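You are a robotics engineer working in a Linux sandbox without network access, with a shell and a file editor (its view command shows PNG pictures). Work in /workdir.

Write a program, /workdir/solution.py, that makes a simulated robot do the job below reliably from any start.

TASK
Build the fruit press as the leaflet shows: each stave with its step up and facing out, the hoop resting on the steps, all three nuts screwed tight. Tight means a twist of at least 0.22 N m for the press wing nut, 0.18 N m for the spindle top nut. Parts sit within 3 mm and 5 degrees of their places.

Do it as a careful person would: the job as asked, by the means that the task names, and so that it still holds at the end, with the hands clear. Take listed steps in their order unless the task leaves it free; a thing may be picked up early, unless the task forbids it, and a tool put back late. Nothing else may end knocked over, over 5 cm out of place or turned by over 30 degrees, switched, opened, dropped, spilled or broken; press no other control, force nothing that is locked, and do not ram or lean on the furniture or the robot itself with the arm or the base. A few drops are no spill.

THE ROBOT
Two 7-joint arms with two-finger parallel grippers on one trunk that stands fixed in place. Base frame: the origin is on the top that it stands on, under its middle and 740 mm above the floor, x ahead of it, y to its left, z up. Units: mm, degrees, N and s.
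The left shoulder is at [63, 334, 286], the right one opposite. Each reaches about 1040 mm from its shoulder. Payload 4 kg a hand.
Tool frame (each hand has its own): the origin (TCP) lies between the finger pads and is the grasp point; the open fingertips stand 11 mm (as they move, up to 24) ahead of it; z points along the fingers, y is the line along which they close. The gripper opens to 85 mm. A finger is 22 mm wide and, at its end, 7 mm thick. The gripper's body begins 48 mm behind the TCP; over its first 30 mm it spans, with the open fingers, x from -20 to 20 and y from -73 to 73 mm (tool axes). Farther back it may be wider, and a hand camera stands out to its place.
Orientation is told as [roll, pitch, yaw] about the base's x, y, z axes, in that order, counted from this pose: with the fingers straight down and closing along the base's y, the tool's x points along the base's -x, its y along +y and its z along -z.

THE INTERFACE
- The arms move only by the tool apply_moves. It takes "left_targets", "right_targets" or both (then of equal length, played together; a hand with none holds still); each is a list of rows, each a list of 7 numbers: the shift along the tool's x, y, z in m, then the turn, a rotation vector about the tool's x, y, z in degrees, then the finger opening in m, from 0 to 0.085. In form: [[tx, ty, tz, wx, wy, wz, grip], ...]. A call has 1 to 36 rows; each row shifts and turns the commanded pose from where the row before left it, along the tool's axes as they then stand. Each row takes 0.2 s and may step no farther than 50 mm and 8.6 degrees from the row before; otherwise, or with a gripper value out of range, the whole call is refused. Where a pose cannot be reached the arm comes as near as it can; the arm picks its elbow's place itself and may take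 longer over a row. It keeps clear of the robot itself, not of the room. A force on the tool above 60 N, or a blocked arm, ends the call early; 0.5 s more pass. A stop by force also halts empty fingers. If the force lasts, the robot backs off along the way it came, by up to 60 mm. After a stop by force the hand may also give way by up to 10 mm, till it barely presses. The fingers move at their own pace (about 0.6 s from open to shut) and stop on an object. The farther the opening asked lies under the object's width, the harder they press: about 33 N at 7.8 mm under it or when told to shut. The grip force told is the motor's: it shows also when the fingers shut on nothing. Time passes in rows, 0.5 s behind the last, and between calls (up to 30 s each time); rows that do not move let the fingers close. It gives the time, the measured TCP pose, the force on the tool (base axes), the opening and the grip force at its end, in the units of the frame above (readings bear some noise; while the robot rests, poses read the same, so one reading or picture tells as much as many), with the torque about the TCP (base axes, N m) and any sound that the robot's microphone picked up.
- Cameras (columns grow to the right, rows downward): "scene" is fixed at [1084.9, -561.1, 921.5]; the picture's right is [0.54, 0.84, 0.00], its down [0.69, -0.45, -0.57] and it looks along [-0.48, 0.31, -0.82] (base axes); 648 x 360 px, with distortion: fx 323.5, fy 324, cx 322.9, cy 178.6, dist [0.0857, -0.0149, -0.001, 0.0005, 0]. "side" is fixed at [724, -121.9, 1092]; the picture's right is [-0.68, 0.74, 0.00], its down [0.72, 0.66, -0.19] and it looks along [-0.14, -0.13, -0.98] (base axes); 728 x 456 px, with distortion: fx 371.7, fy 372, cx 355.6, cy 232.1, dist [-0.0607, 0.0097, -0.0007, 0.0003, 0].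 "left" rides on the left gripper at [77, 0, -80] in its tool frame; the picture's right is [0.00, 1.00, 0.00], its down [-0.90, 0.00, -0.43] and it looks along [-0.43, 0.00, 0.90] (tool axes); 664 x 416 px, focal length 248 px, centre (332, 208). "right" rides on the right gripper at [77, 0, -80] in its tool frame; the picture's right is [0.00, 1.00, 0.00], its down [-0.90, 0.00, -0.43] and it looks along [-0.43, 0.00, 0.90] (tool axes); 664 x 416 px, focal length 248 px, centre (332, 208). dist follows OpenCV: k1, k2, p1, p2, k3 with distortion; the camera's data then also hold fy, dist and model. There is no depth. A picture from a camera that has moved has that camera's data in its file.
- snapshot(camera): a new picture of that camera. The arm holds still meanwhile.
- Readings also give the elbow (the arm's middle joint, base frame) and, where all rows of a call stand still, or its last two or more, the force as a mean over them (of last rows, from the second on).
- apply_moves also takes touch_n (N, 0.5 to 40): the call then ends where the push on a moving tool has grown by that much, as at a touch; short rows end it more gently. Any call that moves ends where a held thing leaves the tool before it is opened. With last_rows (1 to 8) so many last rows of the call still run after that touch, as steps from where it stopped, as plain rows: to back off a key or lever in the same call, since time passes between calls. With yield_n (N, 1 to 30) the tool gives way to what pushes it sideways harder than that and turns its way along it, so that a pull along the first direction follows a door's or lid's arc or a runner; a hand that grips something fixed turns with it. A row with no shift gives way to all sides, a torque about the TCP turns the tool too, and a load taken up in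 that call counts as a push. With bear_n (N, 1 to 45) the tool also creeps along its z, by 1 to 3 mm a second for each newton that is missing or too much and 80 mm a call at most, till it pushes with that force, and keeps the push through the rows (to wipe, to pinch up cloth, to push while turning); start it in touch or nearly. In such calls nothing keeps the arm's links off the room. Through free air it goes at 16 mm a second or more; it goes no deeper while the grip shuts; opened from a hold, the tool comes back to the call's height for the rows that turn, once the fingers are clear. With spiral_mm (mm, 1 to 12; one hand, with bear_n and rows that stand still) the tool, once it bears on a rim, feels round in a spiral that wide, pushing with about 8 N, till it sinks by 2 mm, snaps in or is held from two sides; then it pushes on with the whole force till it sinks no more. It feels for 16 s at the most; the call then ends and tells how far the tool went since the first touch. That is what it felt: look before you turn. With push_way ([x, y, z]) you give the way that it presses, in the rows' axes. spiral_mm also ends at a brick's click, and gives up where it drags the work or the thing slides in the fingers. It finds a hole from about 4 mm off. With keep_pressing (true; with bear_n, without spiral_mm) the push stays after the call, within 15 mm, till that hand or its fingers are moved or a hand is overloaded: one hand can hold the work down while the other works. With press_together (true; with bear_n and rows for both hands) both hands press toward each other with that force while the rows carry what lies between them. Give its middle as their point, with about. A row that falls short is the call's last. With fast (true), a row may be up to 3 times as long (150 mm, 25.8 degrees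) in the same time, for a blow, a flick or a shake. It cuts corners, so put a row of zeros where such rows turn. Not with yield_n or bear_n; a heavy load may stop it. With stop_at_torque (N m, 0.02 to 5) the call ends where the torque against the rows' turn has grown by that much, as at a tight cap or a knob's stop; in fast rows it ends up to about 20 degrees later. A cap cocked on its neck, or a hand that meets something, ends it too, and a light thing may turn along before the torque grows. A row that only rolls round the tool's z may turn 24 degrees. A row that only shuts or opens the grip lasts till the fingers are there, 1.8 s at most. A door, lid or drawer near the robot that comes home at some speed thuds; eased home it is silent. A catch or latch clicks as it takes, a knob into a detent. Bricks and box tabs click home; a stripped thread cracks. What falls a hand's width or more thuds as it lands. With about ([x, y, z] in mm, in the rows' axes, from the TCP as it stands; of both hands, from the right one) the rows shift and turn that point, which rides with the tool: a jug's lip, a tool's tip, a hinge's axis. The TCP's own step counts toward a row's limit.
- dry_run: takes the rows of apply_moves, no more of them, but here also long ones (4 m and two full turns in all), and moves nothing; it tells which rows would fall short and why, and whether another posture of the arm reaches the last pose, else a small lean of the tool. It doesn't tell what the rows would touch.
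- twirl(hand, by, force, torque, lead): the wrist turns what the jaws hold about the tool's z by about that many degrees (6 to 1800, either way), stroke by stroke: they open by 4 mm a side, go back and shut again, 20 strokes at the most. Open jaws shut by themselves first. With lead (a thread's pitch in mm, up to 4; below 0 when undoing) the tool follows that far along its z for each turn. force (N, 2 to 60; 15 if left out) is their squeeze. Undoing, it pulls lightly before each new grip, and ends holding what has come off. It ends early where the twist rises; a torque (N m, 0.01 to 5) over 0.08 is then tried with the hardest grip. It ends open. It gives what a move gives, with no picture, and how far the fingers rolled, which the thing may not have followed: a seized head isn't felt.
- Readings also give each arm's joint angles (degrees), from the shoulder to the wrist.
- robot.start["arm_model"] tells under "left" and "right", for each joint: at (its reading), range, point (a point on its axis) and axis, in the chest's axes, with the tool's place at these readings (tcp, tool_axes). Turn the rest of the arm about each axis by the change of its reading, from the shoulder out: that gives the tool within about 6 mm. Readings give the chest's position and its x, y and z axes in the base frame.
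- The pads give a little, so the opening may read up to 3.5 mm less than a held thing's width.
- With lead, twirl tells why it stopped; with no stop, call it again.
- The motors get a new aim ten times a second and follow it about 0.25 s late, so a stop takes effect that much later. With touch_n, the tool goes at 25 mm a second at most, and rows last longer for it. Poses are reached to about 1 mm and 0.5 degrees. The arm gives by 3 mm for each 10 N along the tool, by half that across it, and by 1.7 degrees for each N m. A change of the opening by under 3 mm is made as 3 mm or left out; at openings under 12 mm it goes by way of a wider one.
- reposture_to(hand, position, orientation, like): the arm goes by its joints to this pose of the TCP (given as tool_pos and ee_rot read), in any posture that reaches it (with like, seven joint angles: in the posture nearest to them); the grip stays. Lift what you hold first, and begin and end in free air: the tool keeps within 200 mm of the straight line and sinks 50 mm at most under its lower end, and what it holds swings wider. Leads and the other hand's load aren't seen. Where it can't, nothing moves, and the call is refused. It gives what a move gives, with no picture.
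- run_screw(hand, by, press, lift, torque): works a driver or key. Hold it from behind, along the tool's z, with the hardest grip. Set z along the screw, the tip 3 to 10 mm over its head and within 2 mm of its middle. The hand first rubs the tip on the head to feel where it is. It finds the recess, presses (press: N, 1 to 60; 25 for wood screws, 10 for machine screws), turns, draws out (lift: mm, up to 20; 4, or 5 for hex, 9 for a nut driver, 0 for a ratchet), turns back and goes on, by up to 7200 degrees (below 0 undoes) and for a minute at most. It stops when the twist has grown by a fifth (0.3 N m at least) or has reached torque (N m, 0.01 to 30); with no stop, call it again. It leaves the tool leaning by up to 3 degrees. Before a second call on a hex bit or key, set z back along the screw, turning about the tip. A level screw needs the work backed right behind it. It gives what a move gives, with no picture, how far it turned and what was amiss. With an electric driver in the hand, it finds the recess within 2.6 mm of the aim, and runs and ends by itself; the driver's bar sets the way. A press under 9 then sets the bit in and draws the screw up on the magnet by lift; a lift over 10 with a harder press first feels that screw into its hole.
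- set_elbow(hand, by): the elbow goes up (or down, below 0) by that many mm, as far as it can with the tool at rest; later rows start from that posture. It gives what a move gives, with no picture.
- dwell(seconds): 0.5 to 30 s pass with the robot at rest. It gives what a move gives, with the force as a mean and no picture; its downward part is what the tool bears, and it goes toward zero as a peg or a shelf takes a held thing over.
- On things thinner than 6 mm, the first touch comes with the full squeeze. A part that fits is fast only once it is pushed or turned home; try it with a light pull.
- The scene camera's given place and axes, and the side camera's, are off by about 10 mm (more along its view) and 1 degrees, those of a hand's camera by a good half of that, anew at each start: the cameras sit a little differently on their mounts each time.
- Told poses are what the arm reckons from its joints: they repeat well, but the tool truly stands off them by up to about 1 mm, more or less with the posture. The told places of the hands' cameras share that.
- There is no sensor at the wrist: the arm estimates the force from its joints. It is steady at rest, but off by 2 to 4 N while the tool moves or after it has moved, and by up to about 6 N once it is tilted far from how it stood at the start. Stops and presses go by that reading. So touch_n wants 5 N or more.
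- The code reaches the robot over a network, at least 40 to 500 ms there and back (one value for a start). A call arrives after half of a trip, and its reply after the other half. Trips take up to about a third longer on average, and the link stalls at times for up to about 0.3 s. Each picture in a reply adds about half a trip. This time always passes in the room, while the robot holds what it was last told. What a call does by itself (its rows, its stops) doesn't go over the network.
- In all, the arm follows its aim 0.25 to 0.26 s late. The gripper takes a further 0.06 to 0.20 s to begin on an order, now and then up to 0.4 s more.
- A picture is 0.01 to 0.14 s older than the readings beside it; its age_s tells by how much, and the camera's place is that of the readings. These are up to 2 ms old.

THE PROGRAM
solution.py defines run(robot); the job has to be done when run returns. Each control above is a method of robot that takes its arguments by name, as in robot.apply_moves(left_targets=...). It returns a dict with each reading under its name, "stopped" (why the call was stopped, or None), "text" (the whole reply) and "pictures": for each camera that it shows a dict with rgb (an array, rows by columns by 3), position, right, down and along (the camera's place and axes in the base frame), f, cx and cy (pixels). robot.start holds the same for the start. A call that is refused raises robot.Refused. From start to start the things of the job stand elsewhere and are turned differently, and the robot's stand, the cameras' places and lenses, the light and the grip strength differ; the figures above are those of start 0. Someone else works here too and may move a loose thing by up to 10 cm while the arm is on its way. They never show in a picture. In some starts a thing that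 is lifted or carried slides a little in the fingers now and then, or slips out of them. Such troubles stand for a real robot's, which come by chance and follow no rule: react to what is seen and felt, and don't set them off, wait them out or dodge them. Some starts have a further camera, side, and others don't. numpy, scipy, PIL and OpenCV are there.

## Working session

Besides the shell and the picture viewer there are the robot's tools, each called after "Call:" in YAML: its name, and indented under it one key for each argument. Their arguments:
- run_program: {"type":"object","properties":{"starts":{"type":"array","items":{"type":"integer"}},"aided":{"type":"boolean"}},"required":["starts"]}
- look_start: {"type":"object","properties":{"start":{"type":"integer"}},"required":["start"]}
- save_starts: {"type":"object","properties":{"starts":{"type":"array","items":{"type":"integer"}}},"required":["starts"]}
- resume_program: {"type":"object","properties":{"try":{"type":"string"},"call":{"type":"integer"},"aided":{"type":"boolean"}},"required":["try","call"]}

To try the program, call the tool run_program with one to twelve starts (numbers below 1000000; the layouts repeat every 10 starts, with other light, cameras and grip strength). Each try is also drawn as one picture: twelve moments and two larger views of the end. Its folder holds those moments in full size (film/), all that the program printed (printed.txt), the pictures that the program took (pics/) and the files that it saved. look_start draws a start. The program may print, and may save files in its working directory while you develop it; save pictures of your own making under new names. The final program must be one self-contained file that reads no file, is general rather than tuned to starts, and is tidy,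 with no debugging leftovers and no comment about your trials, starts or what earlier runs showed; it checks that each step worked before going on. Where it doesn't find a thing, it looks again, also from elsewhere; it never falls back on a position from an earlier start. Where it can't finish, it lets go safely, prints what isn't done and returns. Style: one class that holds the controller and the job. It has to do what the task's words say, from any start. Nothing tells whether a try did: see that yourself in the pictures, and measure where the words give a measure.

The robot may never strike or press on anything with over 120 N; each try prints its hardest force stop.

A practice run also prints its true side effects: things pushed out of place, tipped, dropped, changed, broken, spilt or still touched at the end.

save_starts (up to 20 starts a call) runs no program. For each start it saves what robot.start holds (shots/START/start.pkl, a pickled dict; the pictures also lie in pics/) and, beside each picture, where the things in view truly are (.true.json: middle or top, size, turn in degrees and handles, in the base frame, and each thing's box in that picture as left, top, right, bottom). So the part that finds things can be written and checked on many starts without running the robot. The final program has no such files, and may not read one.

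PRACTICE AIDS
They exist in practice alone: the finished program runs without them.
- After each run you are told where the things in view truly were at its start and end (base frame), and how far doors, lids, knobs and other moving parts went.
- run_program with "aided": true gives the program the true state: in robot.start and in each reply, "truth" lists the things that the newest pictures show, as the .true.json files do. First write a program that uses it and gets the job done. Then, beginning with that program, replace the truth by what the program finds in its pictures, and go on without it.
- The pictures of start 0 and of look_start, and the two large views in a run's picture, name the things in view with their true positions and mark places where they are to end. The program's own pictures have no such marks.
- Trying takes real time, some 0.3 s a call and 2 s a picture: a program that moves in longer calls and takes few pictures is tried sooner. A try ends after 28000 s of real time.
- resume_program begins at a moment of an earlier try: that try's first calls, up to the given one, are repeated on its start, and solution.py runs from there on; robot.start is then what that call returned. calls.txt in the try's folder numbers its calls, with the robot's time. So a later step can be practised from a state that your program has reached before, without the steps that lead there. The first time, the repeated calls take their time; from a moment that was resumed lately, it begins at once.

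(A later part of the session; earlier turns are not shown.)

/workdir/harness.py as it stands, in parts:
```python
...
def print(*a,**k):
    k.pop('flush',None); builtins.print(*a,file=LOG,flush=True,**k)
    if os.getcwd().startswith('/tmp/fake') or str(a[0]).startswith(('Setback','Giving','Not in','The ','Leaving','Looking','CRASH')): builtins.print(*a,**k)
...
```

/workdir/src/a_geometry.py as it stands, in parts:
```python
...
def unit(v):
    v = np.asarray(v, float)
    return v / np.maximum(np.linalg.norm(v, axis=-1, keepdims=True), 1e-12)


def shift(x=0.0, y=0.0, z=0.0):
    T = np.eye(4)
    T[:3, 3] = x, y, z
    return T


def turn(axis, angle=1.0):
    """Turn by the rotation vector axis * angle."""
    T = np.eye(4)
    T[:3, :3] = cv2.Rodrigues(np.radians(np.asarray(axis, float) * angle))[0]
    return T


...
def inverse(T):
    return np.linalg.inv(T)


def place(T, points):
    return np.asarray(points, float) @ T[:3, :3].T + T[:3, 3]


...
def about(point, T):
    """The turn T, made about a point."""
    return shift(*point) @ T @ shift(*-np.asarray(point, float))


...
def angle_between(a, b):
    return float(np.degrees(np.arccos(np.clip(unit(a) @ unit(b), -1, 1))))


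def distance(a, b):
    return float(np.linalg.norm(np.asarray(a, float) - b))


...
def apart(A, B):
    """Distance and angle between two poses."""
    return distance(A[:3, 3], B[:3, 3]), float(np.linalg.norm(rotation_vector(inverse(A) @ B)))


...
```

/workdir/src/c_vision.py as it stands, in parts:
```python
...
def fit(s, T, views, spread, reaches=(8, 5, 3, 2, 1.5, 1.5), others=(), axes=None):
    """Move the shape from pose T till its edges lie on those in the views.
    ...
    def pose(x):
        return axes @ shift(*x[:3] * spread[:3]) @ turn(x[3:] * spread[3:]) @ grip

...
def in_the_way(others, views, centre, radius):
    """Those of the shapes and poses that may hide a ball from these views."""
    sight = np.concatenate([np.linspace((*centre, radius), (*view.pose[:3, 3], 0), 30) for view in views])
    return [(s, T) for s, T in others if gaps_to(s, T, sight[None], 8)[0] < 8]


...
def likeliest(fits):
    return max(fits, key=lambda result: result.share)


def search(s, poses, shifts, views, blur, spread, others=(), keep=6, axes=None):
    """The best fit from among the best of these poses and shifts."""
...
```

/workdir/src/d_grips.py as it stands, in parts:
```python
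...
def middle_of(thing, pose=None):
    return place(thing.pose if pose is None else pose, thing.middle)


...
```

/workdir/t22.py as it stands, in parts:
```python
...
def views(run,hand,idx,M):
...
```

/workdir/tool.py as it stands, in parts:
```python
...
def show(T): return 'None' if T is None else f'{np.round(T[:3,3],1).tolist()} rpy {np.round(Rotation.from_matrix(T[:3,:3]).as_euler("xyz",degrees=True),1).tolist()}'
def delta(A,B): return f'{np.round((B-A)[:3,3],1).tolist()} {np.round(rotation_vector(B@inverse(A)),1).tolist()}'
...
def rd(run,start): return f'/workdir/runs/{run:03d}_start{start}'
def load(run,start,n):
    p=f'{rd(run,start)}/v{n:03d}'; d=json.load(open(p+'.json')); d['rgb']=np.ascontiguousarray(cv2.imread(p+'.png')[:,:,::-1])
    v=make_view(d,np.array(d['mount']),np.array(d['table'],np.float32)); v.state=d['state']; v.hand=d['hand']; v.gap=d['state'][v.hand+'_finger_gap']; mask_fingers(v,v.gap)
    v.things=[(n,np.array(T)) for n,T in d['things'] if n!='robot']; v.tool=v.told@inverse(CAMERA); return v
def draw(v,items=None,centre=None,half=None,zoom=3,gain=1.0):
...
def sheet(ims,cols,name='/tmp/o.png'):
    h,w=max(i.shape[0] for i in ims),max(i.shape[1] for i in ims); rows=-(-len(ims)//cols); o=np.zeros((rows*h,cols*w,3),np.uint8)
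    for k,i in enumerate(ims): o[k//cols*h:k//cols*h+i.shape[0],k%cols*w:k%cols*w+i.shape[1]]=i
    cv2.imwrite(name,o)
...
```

```bash
cd /workdir && export OMP_NUM_THREADS=1 && cat > t31.py <<'EOF'
"""wing nut episodes: the two examine views, the pre-grasp view, and the pose"""
from tool import *
def P(txt):
    a=[np.array(eval(x)) for x in re.findall(r'\[.*?\]',txt)[:2]]; T=shift(*a[0]); T[:3,:3]=Rotation.from_euler('xyz',a[1],degrees=True).as_matrix(); return T
def nut_episodes(run,starts,name='wing nut'):
    out=[]
    for s in starts:
        snaps=[]; cur=None
        for l in open(rd(run,s)+'/log.txt'):
            m=re.search(r'snap v(\d+)',l)
            if m: snaps.append(int(m.group(1)))
            if l.startswith('EXAMINED '+name+' True'): cur=Record(start=s,views=snaps[-2:],pose=P(l))
            if l.startswith('      refit '+name) and cur and snaps[-1]==cur.views[-1]+1:
                cur.views.append(snaps[-1]); cur.share=float(l.split()[1+len(name.split())]); out.append(cur); cur=None
    for e in out:
        e.V=[load(run,e.start,n) for n in e.views]; v=e.V[2]
        j=min((j for j,(m,T) in enumerate(v.things) if m==name),key=lambda j:distance(v.things[j][1][:3,3],e.pose[:3,3]))
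        e.others=in_the_way([(TH[m].shape,T) for q,(m,T) in enumerate(v.things) if q!=j],e.V,e.pose[:3,3],40)
    return out
if __name__=='__main__':
    name=sys.argv[1]; t=TH[name]; s=t.shape
    for e in nut_episodes(21,[40,41,42,43,44,45,47,48],name):
        ax=shift(*middle_of(t,e.pose)); d=[unit(v.pose[:3,3]-ax[:3,3]) for v in e.V]
        r0=fit(s,e.pose,e.V,(3,3,.2,1,1,3),(5,3,2,1.5),e.others,ax)
        r=fit(s,e.pose,e.V,(3,3,2,5,5,5),(8,5,3,2,1.5,1.5),e.others,ax)
        sw=likeliest([fit(s,about(ax[:3,3],turn(a,g))@e.pose,e.V,(3,3,2,5,5,5),(5,3,2,1.5,1.5),e.others,ax) for a in e.pose[:3,:3].T for g in (10,-10)]+[r])
        print(e.start,e.views,show(e.pose),f'sep {angle_between(d[0],d[1]):.0f} {angle_between(d[0],d[2]):.0f} {angle_between(d[1],d[2]):.0f} | 1v {e.share:.2f} tight {r0.share:.2f} wide {r.share:.2f}',delta(ax@inverse(ax)@e.pose,r.pose),f'multi {sw.share:.2f} {apart(sw.pose,r.pose)[1]:.1f}')
EOF
python t31.py "wing nut"; python t31.py "bar"; python t31.py "top nut"
```

```text
40 [89, 90, 91] [474.9, -356.8, 8.8] rpy [90.0, 0.0, -138.0] sep 38 76 40 | 1v 0.62 tight 0.59 wide 0.60 [0.2, 0.1, -0.4] [0.1, -0.8, 0.5] multi 0.60 0.5
40 [95, 96, 97] [508.7, -28.1, 0.0] rpy [0.0, 0.0, 72.0] sep 38 29 48 | 1v 0.62 tight 0.60 wide 0.61 [-0.1, -0.0, -0.5] [-0.1, -0.2, -0.0] multi 0.61 0.2
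40 [103, 104, 105] [178.0, -376.6, 13.1] rpy [119.9, 0.1, -37.4] sep 31 48 17 | 1v 0.53 tight 0.54 wide 0.55 [0.1, -0.0, 0.2] [0.6, -2.1, 0.3] multi 0.55 0.0
40 [109, 110, 111] [210.8, -408.8, 0.0] rpy [0.0, 0.0, 163.7] sep 36 56 89 | 1v 0.68 tight 0.61 wide 0.61 [-0.1, -0.1, -0.1] [0.1, 0.7, -0.0] multi 0.61 0.4
40 [114, 115, 116] [377.0, 47.6, 0.0] rpy [0.0, 0.0, 90.6] sep 38 24 49 | 1v 0.64 tight 0.54 wide 0.57 [-0.4, -0.1, -0.9] [0.1, 0.3, -0.4] multi 0.57 0.0
41 [99, 100, 101] [202.2, -236.1, 18.5] rpy [-92.8, -22.7, 14.3] sep 24 45 47 | 1v 0.60 tight 0.50 wide 0.66 [-0.3, 0.0, -2.2] [2.0, 1.3, -0.4] multi 0.67 0.8
41 [104, 105, 106] [383.3, 49.3, 8.6] rpy [89.9, 19.0, -153.7] sep 30 33 14 | 1v 0.72 tight 0.70 wide 0.72 [-0.1, 0.1, -0.9] [0.2, -0.3, -0.1] multi 0.73 0.5
41 [109, 110, 111] [206.3, -258.6, 23.9] rpy [90.0, 0.0, 89.6] sep 42 25 19 | 1v 0.68 tight 0.64 wide 0.66 [-0.4, 0.1, 0.6] [2.8, 0.1, 0.2] multi 0.66 0.0
41 [114, 115, 116] [381.5, 54.9, 0.0] rpy [0.0, 0.0, -58.9] sep 40 26 53 | 1v 0.69 tight 0.66 wide 0.68 [-0.1, 0.0, -0.6] [-0.1, 0.2, -0.2] multi 0.68 0.4
41 [120, 121, 122] [350.7, -391.7, 9.1] rpy [-90.5, -20.2, 31.3] sep 33 14 28 | 1v 0.73 tight 0.70 wide 0.76 [-0.1, -0.1, -1.2] [0.1, 0.2, -0.1] multi 0.76 0.0
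41 [123, 124, 125] [351.5, -392.8, 8.7] rpy [90.4, 18.2, -160.5] sep 32 51 35 | 1v 0.70 tight 0.57 wide 0.66 [-0.4, -0.1, -1.2] [-0.2, 0.0, -0.7] multi 0.66 0.3
41 [126, 127, 128] [350.7, -390.7, 8.7] rpy [-89.2, -19.7, 4.3] sep 31 17 17 | 1v 0.67 tight 0.64 wide 0.68 [-0.1, 0.0, -1.1] [0.2, -1.1, -0.2] multi 0.68 0.5
42 [93, 94, 95] [140.2, -273.9, 14.8] rpy [89.6, -23.9, -49.7] sep 46 8 38 | 1v 0.65 tight 0.59 wide 0.60 [0.1, -0.1, 0.3] [-0.1, 0.0, -0.0] multi 0.60 0.7
42 [96, 97, 98] [147.6, -267.4, 16.6] rpy [89.8, 17.1, -60.4] sep 29 38 38 | 1v 0.60 tight 0.55 wide 0.63 [0.3, -0.2, -1.2] [1.6, 0.6, -0.4] multi 0.63 0.6
42 [102, 103, 104] [143.4, -291.4, 21.2] rpy [121.4, -1.4, 87.1] sep 30 27 56 | 1v 0.51 tight 0.57 wide 0.57 [-0.1, 0.0, 0.1] [-0.7, -0.6, 0.1] multi 0.58 2.1
42 [107, 108, 109] [143.1, -293.7, 21.4] rpy [121.7, -1.8, 85.3] sep 29 28 57 | 1v 0.54 tight 0.58 wide 0.59 [0.0, 0.0, -0.2] [-1.0, -0.4, 0.6] multi 0.59 3.0
42 [112, 113, 114] [205.8, -243.4, 23.3] rpy [90.0, 0.0, 91.7] sep 39 24 19 | 1v 0.65 tight 0.55 wide 0.55 [-0.3, -0.1, -0.5] [-1.8, -0.5, 0.5] multi 0.56 2.5
42 [117, 118, 119] [463.8, 51.6, 0.0] rpy [0.0, 0.0, -0.5] sep 39 25 52 | 1v 0.70 tight 0.47 wide 0.50 [-0.0, 0.1, -0.6] [0.7, -0.2, 0.1] multi 0.50 0.0
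42 [125, 126, 127] [403.4, -330.5, 16.6] rpy [90.1, -18.4, -106.1] sep 27 33 19 | 1v 0.78 tight 0.61 wide 0.58 [-0.1, 0.2, -1.7] [-0.0, 0.3, 0.1] multi 0.60 1.1
42 [130, 131, 132] [253.8, -165.5, 27.5] rpy [91.0, -21.2, 91.4] sep 40 37 28 | 1v 0.65 tight 0.58 wide 0.57 [-0.0, -0.2, -0.1] [0.6, 0.2, 0.0] multi 0.58 0.4
42 [135, 136, 137] [443.4, 52.9, 0.0] rpy [0.0, 0.0, 60.3] sep 40 22 56 | 1v 0.70 tight 0.51 wide 0.54 [-0.2, 1.1, -1.2] [0.6, 0.8, 0.4] multi 0.54 0.6
43 [97, 98, 99] [366.7, -343.2, 8.0] rpy [0.0, 0.0, 175.1] sep 36 21 40 | 1v 0.57 tight 0.53 wide 0.58 [-0.0, 0.2, -1.0] [0.7, -0.3, -0.2] multi 0.58 0.6
43 [102, 103, 104] [372.5, 41.0, 0.0] rpy [0.0, 0.0, -88.5] sep 39 29 10 | 1v 0.55 tight 0.50 wide 0.55 [0.2, -0.1, -1.1] [-0.1, -0.7, -0.7] multi 0.55 0.0
43 [114, 115, 116] [125.8, -213.8, 15.1] rpy [-128.2, -1.0, 86.7] sep 27 52 46 | 1v 0.56 tight 0.53 wide 0.57 [-0.0, -0.0, -0.7] [-0.8, -0.2, -0.1] multi 0.58 0.8
43 [117, 118, 119] [124.6, -214.5, 13.3] rpy [121.7, 0.9, -80.5] sep 41 24 36 | 1v 0.61 tight 0.33 wide 0.48 [0.1, 0.0, -1.4] [0.6, -0.5, 0.7] multi 0.48 0.4
43 [122, 123, 124] [356.6, -267.5, 24.4] rpy [-90.8, -3.0, -95.7] sep 28 41 66 | 1v 0.60 tight 0.50 wide 0.52 [0.4, 0.3, -1.1] [5.7, 0.6, 0.5] multi 0.52 0.8
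43 [127, 128, 129] [370.3, 42.2, 0.0] rpy [0.0, 0.0, 151.3] sep 30 33 4 | 1v 0.61 tight 0.37 wide 0.46 [0.6, -0.3, 1.6] [0.5, 0.2, 0.1] multi 0.46 0.0
44 [89, 90, 91] [414.0, -299.2, 8.5] rpy [89.7, 15.9, 6.2] sep 33 41 26 | 1v 0.58 tight 0.57 wide 0.59 [0.3, -0.1, -0.5] [-0.0, -0.3, -0.3] multi 0.59 0.2
44 [94, 95, 96] [314.0, -259.8, 26.9] rpy [90.6, -4.7, 91.3] sep 39 44 42 | 1v 0.52 tight 0.40 wide 0.57 [-0.1, 0.1, -2.1] [-3.1, -0.0, -0.0] multi 0.58 0.6
44 [99, 100, 101] [430.9, 52.7, 0.0] rpy [0.0, 0.0, 28.2] sep 30 23 51 | 1v 0.70 tight 0.59 wide 0.61 [-0.2, 0.3, -0.6] [0.4, -0.1, -0.4] multi 0.61 0.4
44 [107, 108, 109] [375.5, -127.1, 16.8] rpy [90.7, 18.9, 90.1] sep 38 35 34 | 1v 0.63 tight 0.51 wide 0.64 [0.0, 0.2, -1.5] [-0.0, -0.6, -0.5] multi 0.64 0.8
44 [112, 113, 114] [368.9, -257.6, 27.0] rpy [92.3, 11.8, 91.2] sep 38 23 38 | 1v 0.66 tight 0.44 wide 0.57 [-0.2, -0.3, -2.2] [-0.5, -0.6, 1.0] multi 0.58 1.0
44 [117, 118, 119] [209.5, -192.1, 26.8] rpy [90.0, 0.0, 91.8] sep 29 68 39 | 1v 0.44 tight 0.33 wide 0.58 [-0.0, -0.2, -1.7] [-0.8, 1.8, 0.2] multi 0.58 0.5
44 [122, 123, 124] [449.7, 53.1, 0.0] rpy [0.0, 0.0, 29.7] sep 43 8 51 | 1v 0.68 tight 0.50 wide 0.49 [-0.3, 0.6, -0.8] [0.9, 1.0, 0.7] multi 0.50 2.6
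45 [91, 92, 93] [136.7, -339.6, 16.8] rpy [90.1, -7.2, 81.9] sep 20 37 54 | 1v 0.31 tight 0.44 wide 0.59 [0.2, -0.0, -1.1] [9.9, -1.0, -1.3] multi 0.60 0.5
45 [94, 95, 96] [137.3, -339.5, 17.4] rpy [89.6, -21.8, 27.6] sep 38 55 35 | 1v 0.69 tight 0.50 wide 0.62 [-0.2, -0.1, -1.7] [-0.5, -0.1, 0.3] multi 0.62 0.3
47 [111, 112, 113] [129.7, -254.9, 8.8] rpy [90.0, 0.0, -75.0] sep 53 31 28 | 1v 0.48 tight 0.50 wide 0.54 [-0.1, -0.0, -0.9] [-0.9, 0.6, 0.1] multi 0.55 0.3
47 [116, 117, 118] [263.2, -246.0, 24.7] rpy [92.7, 1.7, 88.9] sep 32 9 33 | 1v 0.56 tight 0.56 wide 0.57 [-0.2, -0.1, 0.4] [-0.1, 0.2, 0.6] multi 0.58 3.6
47 [121, 122, 123] [393.2, 59.6, 0.0] rpy [0.0, 0.0, 151.8] sep 37 36 49 | 1v 0.63 tight 0.53 wide 0.57 [-0.4, 0.0, -0.9] [0.2, 0.8, -0.7] multi 0.57 1.4
47 [127, 128, 129] [297.0, -363.1, 8.5] rpy [85.1, 15.1, -53.8] sep 29 30 5 | 1v 0.60 tight 0.50 wide 0.57 [0.1, 0.1, -2.0] [2.7, 1.0, -0.1] multi 0.57 0.0
47 [132, 133, 134] [376.1, -246.9, 25.0] rpy [95.3, 1.1, -88.6] sep 33 52 20 | 1v 0.57 tight 0.55 wide 0.57 [-0.2, 0.0, 0.4] [-0.5, 0.7, -0.3] multi 0.57 0.3
47 [137, 138, 139] [471.9, 36.5, 0.0] rpy [0.0, 0.0, 150.3] sep 26 31 5 | 1v 0.71 tight 0.60 wide 0.63 [-0.2, 0.3, -0.7] [1.4, 0.2, 0.0] multi 0.63 0.0
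48 [152, 153, 154] [460.2, -359.2, 8.8] rpy [90.0, 0.0, -105.2] sep 36 24 26 | 1v 0.70 tight 0.52 wide 0.55 [-0.2, -0.2, -1.4] [-1.0, 1.4, -0.2] multi 0.56 0.5
48 [157, 158, 159] [449.7, 52.6, 0.0] rpy [0.0, 0.0, 120.8] sep 38 34 12 | 1v 0.67 tight 0.61 wide 0.65 [0.0, -0.1, -1.0] [-0.4, -0.9, 0.0] multi 0.65 0.4
48 [163, 164, 165] [398.2, -141.2, 17.1] rpy [-100.4, -40.6, -150.9] sep 50 28 32 | 1v 0.70 tight 0.55 wide 0.73 [0.0, -0.0, -1.7] [-0.4, -0.2, -0.1] multi 0.73 0.3
48 [166, 167, 168] [402.9, -137.3, 15.5] rpy [-93.1, -40.0, -172.5] sep 41 6 35 | 1v 0.68 tight 0.57 wide 0.68 [-0.1, -0.2, -1.3] [-0.1, 0.2, 0.2] multi 0.68 0.3
48 [169, 170, 171] [408.7, -138.6, 9.0] rpy [-91.5, -19.1, 178.5] sep 39 40 22 | 1v 0.70 tight 0.61 wide 0.69 [0.2, -0.3, -1.3] [-0.4, -0.6, -1.8] multi 0.69 0.9
48 [174, 175, 176] [373.5, -260.1, 23.9] rpy [90.7, -16.8, -89.9] sep 30 12 28 | 1v 0.65 tight 0.65 wide 0.64 [-0.1, 0.0, -0.2] [-0.5, -0.8, -0.2] multi 0.65 1.9
48 [179, 180, 181] [370.6, 52.8, 0.0] rpy [0.0, 0.0, -62.6] sep 41 34 10 | 1v 0.66 tight 0.57 wide 0.65 [0.1, 0.0, -1.4] [-0.3, -0.7, -0.1] multi 0.65 0.3
40 [120, 121, 122] [263.9, -335.4, 18.8] rpy [-2.9, -0.2, 0.1] sep 38 20 57 | 1v 0.45 tight 0.49 wide 0.59 [0.1, -0.0, -2.0] [0.8, 0.2, -0.1] multi 0.60 2.2
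42 [143, 144, 145] [257.4, -349.5, 9.0] rpy [3.8, -0.4, 35.8] sep 38 41 46 | 1v 0.39 tight 0.44 wide 0.55 [0.1, -0.5, -1.8] [-3.2, -1.7, -0.1] multi 0.56 3.9
42 [148, 149, 150] [447.2, 52.7, 0.0] rpy [0.0, 0.0, 1.4] sep 30 24 41 | 1v 0.09 tight 0.39 wide 0.38 [-0.0, -0.0, -0.0] [0.1, -0.4, -0.0] multi 0.39 0.2
42 [157, 158, 159] [523.9, 95.3, 0.0] rpy [0.0, 0.0, -177.6] sep 30 30 26 | 1v 0.61 tight 0.60 wide 0.62 [0.1, -0.0, -0.6] [1.7, -0.1, -0.0] multi 0.62 0.0
43 [133, 134, 135] [256.8, -332.4, 18.0] rpy [0.0, 0.0, -4.7] sep 42 22 32 | 1v 0.46 tight 0.48 wide 0.50 [-0.0, -0.4, -0.9] [-1.9, 0.2, -0.1] multi 0.50 1.0
44 [128, 129, 130] [251.4, -348.0, 15.7] rpy [27.5, 5.6, -101.7] sep 39 16 50 | 1v 0.49 tight 0.46 wide 0.56 [-0.2, 0.0, -1.7] [0.2, 0.8, 0.1] multi 0.57 1.9
44 [133, 134, 135] [449.6, 53.5, 0.9] rpy [-3.6, -0.1, 30.9] sep 38 12 47 | 1v 0.51 tight 0.51 wide 0.63 [-0.1, 0.3, -2.1] [3.4, 2.5, -0.1] multi 0.63 1.8
47 [143, 144, 145] [267.4, -319.9, 18.0] rpy [0.0, 0.0, 179.2] sep 41 22 34 | 1v 0.55 tight 0.58 wide 0.59 [0.1, -0.4, -0.3] [-2.5, 0.1, -0.1] multi 0.59 0.9
48 [185, 186, 187] [237.7, -346.8, 12.8] rpy [-10.9, -9.6, 55.7] sep 37 27 39 | 1v 0.49 tight 0.55 wide 0.55 [0.1, -0.1, 0.2] [-0.3, -0.5, -0.0] multi 0.56 5.6
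48 [190, 191, 192] [384.1, 55.4, 1.0] rpy [-4.1, 0.1, -90.1] sep 37 22 23 | 1v 0.53 tight 0.56 wide 0.61 [0.2, -0.1, -1.2] [0.0, -1.0, -0.0] multi 0.61 4.9
40 [136, 137, 138] [968.7, -357.2, 8.4] rpy [2.4, 2.0, -179.7] sep 34 5 32 | 1v 0.70 tight 0.56 wide 0.56 [0.1, 0.7, -1.1] [4.0, -0.6, 0.2] multi 0.57 7.0
40 [141, 142, 143] [455.9, 43.6, 1.0] rpy [6.8, -0.9, 119.8] sep 40 24 57 | 1v 0.46 tight 0.49 wide 0.51 [0.2, 0.8, -1.0] [2.4, -1.2, -0.2] multi 0.51 10.0
42 [164, 165, 166] [982.9, -214.4, 7.3] rpy [49.3, 0.0, 86.5] sep 32 39 43 | 1v 0.29 tight 0.41 wide 0.50 [0.1, -0.1, -1.4] [-0.0, -0.5, -0.0] multi 0.50 0.0
42 [169, 170, 171] [465.6, 72.4, 1.1] rpy [8.1, 2.1, 60.5] sep 38 33 52 | 1v 0.51 tight 0.36 wide 0.46 [1.2, -0.8, -2.5] [-2.3, -5.7, 0.1] multi 0.47 5.0
43 [145, 146, 147] [953.2, -146.4, 8.4] rpy [1.0, -2.8, 0.0] sep 31 18 33 | 1v 0.52 tight 0.38 wide 0.46 [-0.0, -0.2, -1.8] [-0.4, -0.5, -0.0] multi 0.46 0.0
43 [150, 151, 152] [475.2, 62.8, 0.5] rpy [-3.6, -0.3, -0.0] sep 37 29 18 | 1v 0.54 tight 0.53 wide 0.55 [-0.4, 1.1, -1.0] [4.3, 1.1, -0.1] multi 0.56 10.0
44 [140, 141, 142] [968.8, -149.4, 8.4] rpy [0.0, -3.0, 0.0] sep 32 20 19 | 1v 0.60 tight 0.57 wide 0.59 [0.1, -0.0, -0.6] [-0.5, -0.6, -0.0] multi 0.59 0.0
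44 [145, 146, 147] [470.9, 52.7, 0.5] rpy [-3.4, -1.3, 120.1] sep 32 16 48 | 1v 0.68 tight 0.54 wide 0.63 [0.0, -0.0, -1.2] [-0.3, 0.3, 0.0] multi 0.63 0.0
47 [156, 157, 158] [853.2, -346.8, 9.2] rpy [7.6, 4.0, -179.3] sep 42 20 43 | 1v 0.53 tight 0.55 wide 0.57 [-0.5, 0.2, 0.3] [0.7, 2.5, -0.3] multi 0.57 0.0
47 [161, 162, 163] [469.6, 41.0, 0.5] rpy [-1.4, 3.0, -0.1] sep 27 30 15 | 1v 0.65 tight 0.58 wide 0.61 [-0.0, 0.0, -0.8] [0.0, 0.0, -0.0] multi 0.61 0.0
48 [197, 198, 199] [874.2, -361.5, 9.2] rpy [8.6, 1.2, -59.6] sep 31 15 35 | 1v 0.49 tight 0.52 wide 0.50 [-2.3, -0.5, -0.7] [-3.2, 10.5, 0.6] multi 0.53 2.7
48 [202, 203, 204] [447.6, 53.6, 0.0] rpy [0.0, 0.0, 180.0] sep 42 32 19 | 1v 0.66 tight 0.61 wide 0.62 [-0.1, 0.5, 0.0] [1.6, -0.1, -0.0] multi 0.62 0.0
```

```bash
cd /workdir && sed -n '/==== plunger/,/==== beam/p' runs/021_start48/log.txt | grep -E "snap|match plunger|examine|EXAM|Setb|PLAN|refit|check" | cut -c1-170 | awk '/snap/{printf "%s ",$3; next} {print}' | head -70
```

```text
v075 v076       examine plunger 0.23 n401 by [-4.6, 0.2, 4.1] [1.2, 5.1, -0.0]
      match plunger near [981, -359, 15] 1t 0.24 n408 [977.6, -358.6, 9.4] rpy [0.3, -1.3, -0.0] 0.1s
      match plunger near [981, -359, 15] 288t 0.21 n245 [978.3, -358.7, 22.6] rpy [170.0, -4.7, -119.1] 1.3s
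      match plunger near [983, -356, 10] 1t 0.21 n401 [976.4, -358.8, 7.2] rpy [-1.1, 2.4, -0.0] 0.1s
      match plunger near [983, -356, 10] 288t 0.21 n245 [978.3, -358.7, 22.7] rpy [170.0, -4.7, -119.1] 1.6s
EXAMINED plunger False None
v077 v078 v079 v080 v081 v082       match plunger near [989, -360, 10] 1t 0.44 n591 [981.0, -359.0, -4.4] rpy [-0.1, -1.4, -0.0] 0.1s
v083 v084       examine plunger 0.23 n377 by [-1.9, -0.6, -1.0] [-1.2, 3.6, 0.0]
      match plunger near [981, -359, 15] 1t 0.30 n382 [978.1, -359.5, 1.1] rpy [-0.7, 6.5, -0.0] 0.1s
      match plunger near [981, -359, 15] 288t 0.22 n250 [978.6, -358.8, 22.1] rpy [170.8, 5.8, -61.1] 1.9s
      match plunger near [983, -364, 10] 1t 0.27 n386 [975.8, -358.5, 4.6] rpy [0.6, 4.2, 0.0] 0.2s
      match plunger near [983, -364, 10] 288t 0.22 n250 [978.5, -358.8, 22.2] rpy [170.8, 5.8, -61.1] 1.6s
EXAMINED plunger False None
v085 v086 v087 v088 v089 v090 v091 v092 v093 v094 v095 v096       match plunger near [989, -360, 10] 1t 0.46 n689 [980.4, -359.5, -4.4] rpy [-2.0, -1.2, 0.0] 0.2s
v097 v098       examine plunger 0.25 n379 by [-3.7, -0.2, 1.8] [-1.2, 1.9, 0.0]
      match plunger near [980, -359, 15] 1t 0.26 n378 [976.3, -359.1, 2.6] rpy [-1.2, 1.9, -0.0] 0.1s
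      match plunger near [980, -359, 15] 288t 0.23 n250 [978.6, -358.9, 21.7] rpy [180.0, 10.5, -1.1] 1.4s
      match plunger near [983, -364, 10] 1t 0.24 n380 [975.9, -358.7, 5.3] rpy [0.8, 2.6, 0.0] 0.1s
      match plunger near [983, -364, 10] 288t 0.23 n249 [978.6, -358.9, 21.7] rpy [170.6, -4.8, -119.1] 1.4s
      match plunger near [959, -481, 40] 1t 0.06 n341 [949.5, -463.8, 37.2] rpy [-1.7, 0.9, -0.0] 0.1s
      match plunger near [959, -481, 40] 288t 0.20 n336 [986.8, -477.5, 51.1] rpy [94.3, -0.1, -82.6] 1.6s
EXAMINED plunger False None
Setback with the plunger: it is nowhere to be seen.
v099 v100 v101 v102 v103 v104       match plunger near [989, -360, 10] 1t 0.44 n591 [980.5, -358.8, -4.1] rpy [-0.1, -1.6, -0.0] 0.2s
v105 v106       examine plunger 0.21 n376 by [-1.4, -1.1, -1.2] [-1.5, 1.7, 0.0]
      match plunger near [980, -359, 15] 1t 0.21 n376 [978.9, -360.4, -1.6] rpy [-1.7, 2.4, -0.0] 0.1s
      match plunger near [980, -359, 15] 288t 0.23 n250 [978.5, -358.9, 22.4] rpy [170.3, -4.8, -119.1] 1.4s
      match plunger near [983, -364, 10] 1t 0.25 n381 [975.9, -358.8, 5.1] rpy [0.7, 3.4, 0.0] 0.1s
      match plunger near [983, -364, 10] 288t 0.23 n250 [978.5, -359.0, 22.4] rpy [-179.4, 10.8, 0.1] 1.2s
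EXAMINED plunger False None
v107 v108 v109 v110 v111 v112 v113 v114 v115 v116 v117 v118       match plunger near [989, -360, 10] 1t 0.42 n835 [981.0, -360.2, -5.1] rpy [-2.4, -0.6, 0.0] 0.3s
      match plunger near [903, -524, 10] 1t 0.19 n277 [904.2, -515.3, 5.2] rpy [-0.1, 0.1, 0.0] 0.1s
      match plunger near [240, -524, 10] 1t 0.11 n533 [251.3, -549.4, 7.0] rpy [-1.3, -1.6, 0.0] 0.4s
      match plunger near [498, -111, 22] 1t 0.07 n382 [519.0, -125.6, 5.4] rpy [-1.6, -1.3, 0.0] 0.5s
v119 v120       examine plunger 0.25 n391 by [-4.9, 0.7, 1.6] [0.0, 5.1, -0.2]
      match plunger near [981, -360, 17] 1t 0.31 n419 [975.6, -358.8, 5.8] rpy [-1.3, 7.9, -0.1] 0.3s
      match plunger near [981, -360, 17] 288t 0.20 n286 [978.4, -358.6, 22.1] rpy [170.5, -5.3, -119.0] 1.9s
      match plunger near [983, -357, 10] 1t 0.24 n410 [975.8, -358.6, 5.8] rpy [-1.8, 5.2, -0.1] 0.1s
      match plunger near [983, -357, 10] 288t 0.20 n286 [978.4, -358.6, 22.1] rpy [170.5, -5.2, -119.0] 2.3s
EXAMINED plunger False None
v121 v122       examine plunger 0.13 n389 by [0.3, 2.2, -1.0] [-0.7, 1.0, -0.0]
      match plunger near [904, -515, 20] 1t 0.15 n387 [909.0, -508.8, 14.4] rpy [-2.9, -1.9, 0.1] 0.1s
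      match plunger near [904, -515, 20] 288t 0.22 n391 [893.5, -495.6, -5.8] rpy [35.5, 3.4, -17.6] 1.6s
      match plunger near [961, -403, 40] 1t 0.08 n323 [967.0, -381.8, 22.3] rpy [0.3, 1.0, 0.0] 0.1s
      match plunger near [961, -403, 40] 288t 0.07 n196 [965.2, -389.7, 51.6] rpy [144.8, 1.0, 139.2] 1.8s
EXAMINED plunger False None
v123 v124       examine plunger 0.07 n390 by [0.7, 2.5, 1.6] [1.8, -0.3, 0.0]
      match plunger near [251, -549, 23] 1t 0.14 n388 [268.9, -536.2, -8.1] rpy [1.1, -0.3, -0.0] 0.1s
      match plunger near [251, -549, 23] 288t 0.09 n222 [261.5, -531.1, 25.8] rpy [159.9, 0.5, -60.2] 1.4s
      match plunger near [308, -663, 40] 1t 0.06 n279 [320.9, -663.1, 37.0] rpy [-1.6, -1.4, 0.0] 0.1s
      match plunger near [308, -663, 40] 288t 0.24 n231 [294.6, -673.8, 26.4] rpy [58.4, -0.3, -0.5] 1.3s
      match plunger near [199, -663, 40] 1t 0.06 n249 [187.6, -667.8, 27.9] rpy [2.0, 2.8, 0.0] 0.1s
      match plunger near [199, -663, 40] 288t 0.16 n282 [198.9, -676.5, 53.4] rpy [107.8, -1.3, 66.0] 1.7s
EXAMINED plunger False None
Setback with the plunger: it is nowhere to be seen.
v125 v126 v127 v128 v129 v130       match plunger near [989, -360, 10] 1t 0.44 n590 [981.8, -359.4, -6.4] rpy [-0.5, -0.4, -0.0] 0.3s
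v131 v132       examine plunger 0.28 n380 by [-3.7, -0.6, 0.6] [-1.0, 5.8, 0.0]
      match plunger near [982, -359, 15] 1t 0.26 n375 [976.4, -358.8, 1.5] rpy [-1.1, -0.0, -0.0] 0.2s
      match plunger near [982, -359, 15] 288t 0.20 n250 [978.6, -358.9, 22.1] rpy [170.7, 5.6, -61.0] 2.6s
      match plunger near [984, -364, 10] 1t 0.35 n420 [976.8, -358.9, 7.7] rpy [-0.3, 5.5, -0.0] 0.2s
      match plunger near [984, -364, 10] 288t 0.20 n250 [978.5, -358.8, 22.2] rpy [170.6, 5.6, -61.0] 2.9s
      match plunger near [953, -481, 40] 1t 0.07 n301 [958.0, -493.7, 35.6] rpy [-1.4, -0.1, 0.0] 0.2s
      match plunger near [953, -481, 40] 288t 0.20 n333 [986.5, -475.6, 51.6] rpy [94.6, -0.2, -81.9] 3.7s
EXAMINED plunger True [976.8, -358.9, 7.7] rpy [-0.3, 5.5, -0.0]
PLAN plunger right final False score -6.9 w26 grip [-7.7, 0.0, 88.5] rpy [0.0, 50.0, 180.0] tilt 45->50 to [449.9, 52.2, 0.0] rpy [0.0, 0.0, 120.0] 2.4s
v133       refit plunger 0.40 n154 by [-0.6, 0.9, 0.0] [1.0, 0.9, -0.0]
v134       check_hold plunger 0.30 n107 by [0.6, -0.5, 0.1] [-0.2, -0.3, -0.1]
Setback with the plunger: the arm was stopped on its way.
v135 v136       examine plunger 0.09 n407 by [-0.1, -0.4, -1.2] [0.9, 0.6, -0.1]
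      match plunger near [965, -333, 27] 1t 0.24 n366 [987.3, -338.7, 0.6] rpy [-1.1, -0.3, -0.0] 0.1s
```

```bash
cd /workdir && export OMP_NUM_THREADS=1 && cat > /tmp/t.py <<'EOF'
import sys; sys.path.insert(0,'/workdir')
from tool import *
from t31 import P
s=TH['plunger'].shape; T=P('[976.8, -358.9, 7.7] [-0.3, 5.5, -0.0]'); ims=[]
for n in (75,76,133):
    v=load(21,48,n); c=place(T,(0,0,40)); ims+= [draw(v,[],c,80,3,1.1),draw(v,[(s,T)],c,80,3,1.1)]
    print(fit(s,T,[v],(3,3,2,5,5,5),(3,2,1.5)).share)
sheet(ims[0::2]+ims[1::2],3)
V=[load(21,48,n) for n in (75,76)]
for tilt in (0,3,5.5,8):
    r=fit(s,about(T[:3,3],turn(Y,tilt-5.5))@T,V,(3,3,2,5,5,5),(3,2,1.5)); print(show(r.pose),r.share)
EOF
python /tmp/t.py
```

```text
0.3323451297590139
0.28809621220045656
0.3702295321707571
[977.0, -358.8, 8.1] rpy [0.1, -0.3, -0.0] 0.18580438508706698
[976.9, -358.6, 8.5] rpy [0.1, 3.0, 0.0] 0.2268728471592037
[976.9, -358.7, 8.9] rpy [0.0, 5.8, 0.0] 0.27379100262340444
[975.8, -358.6, 7.6] rpy [-0.1, 10.0, 0.0] 0.4199166416990298
```

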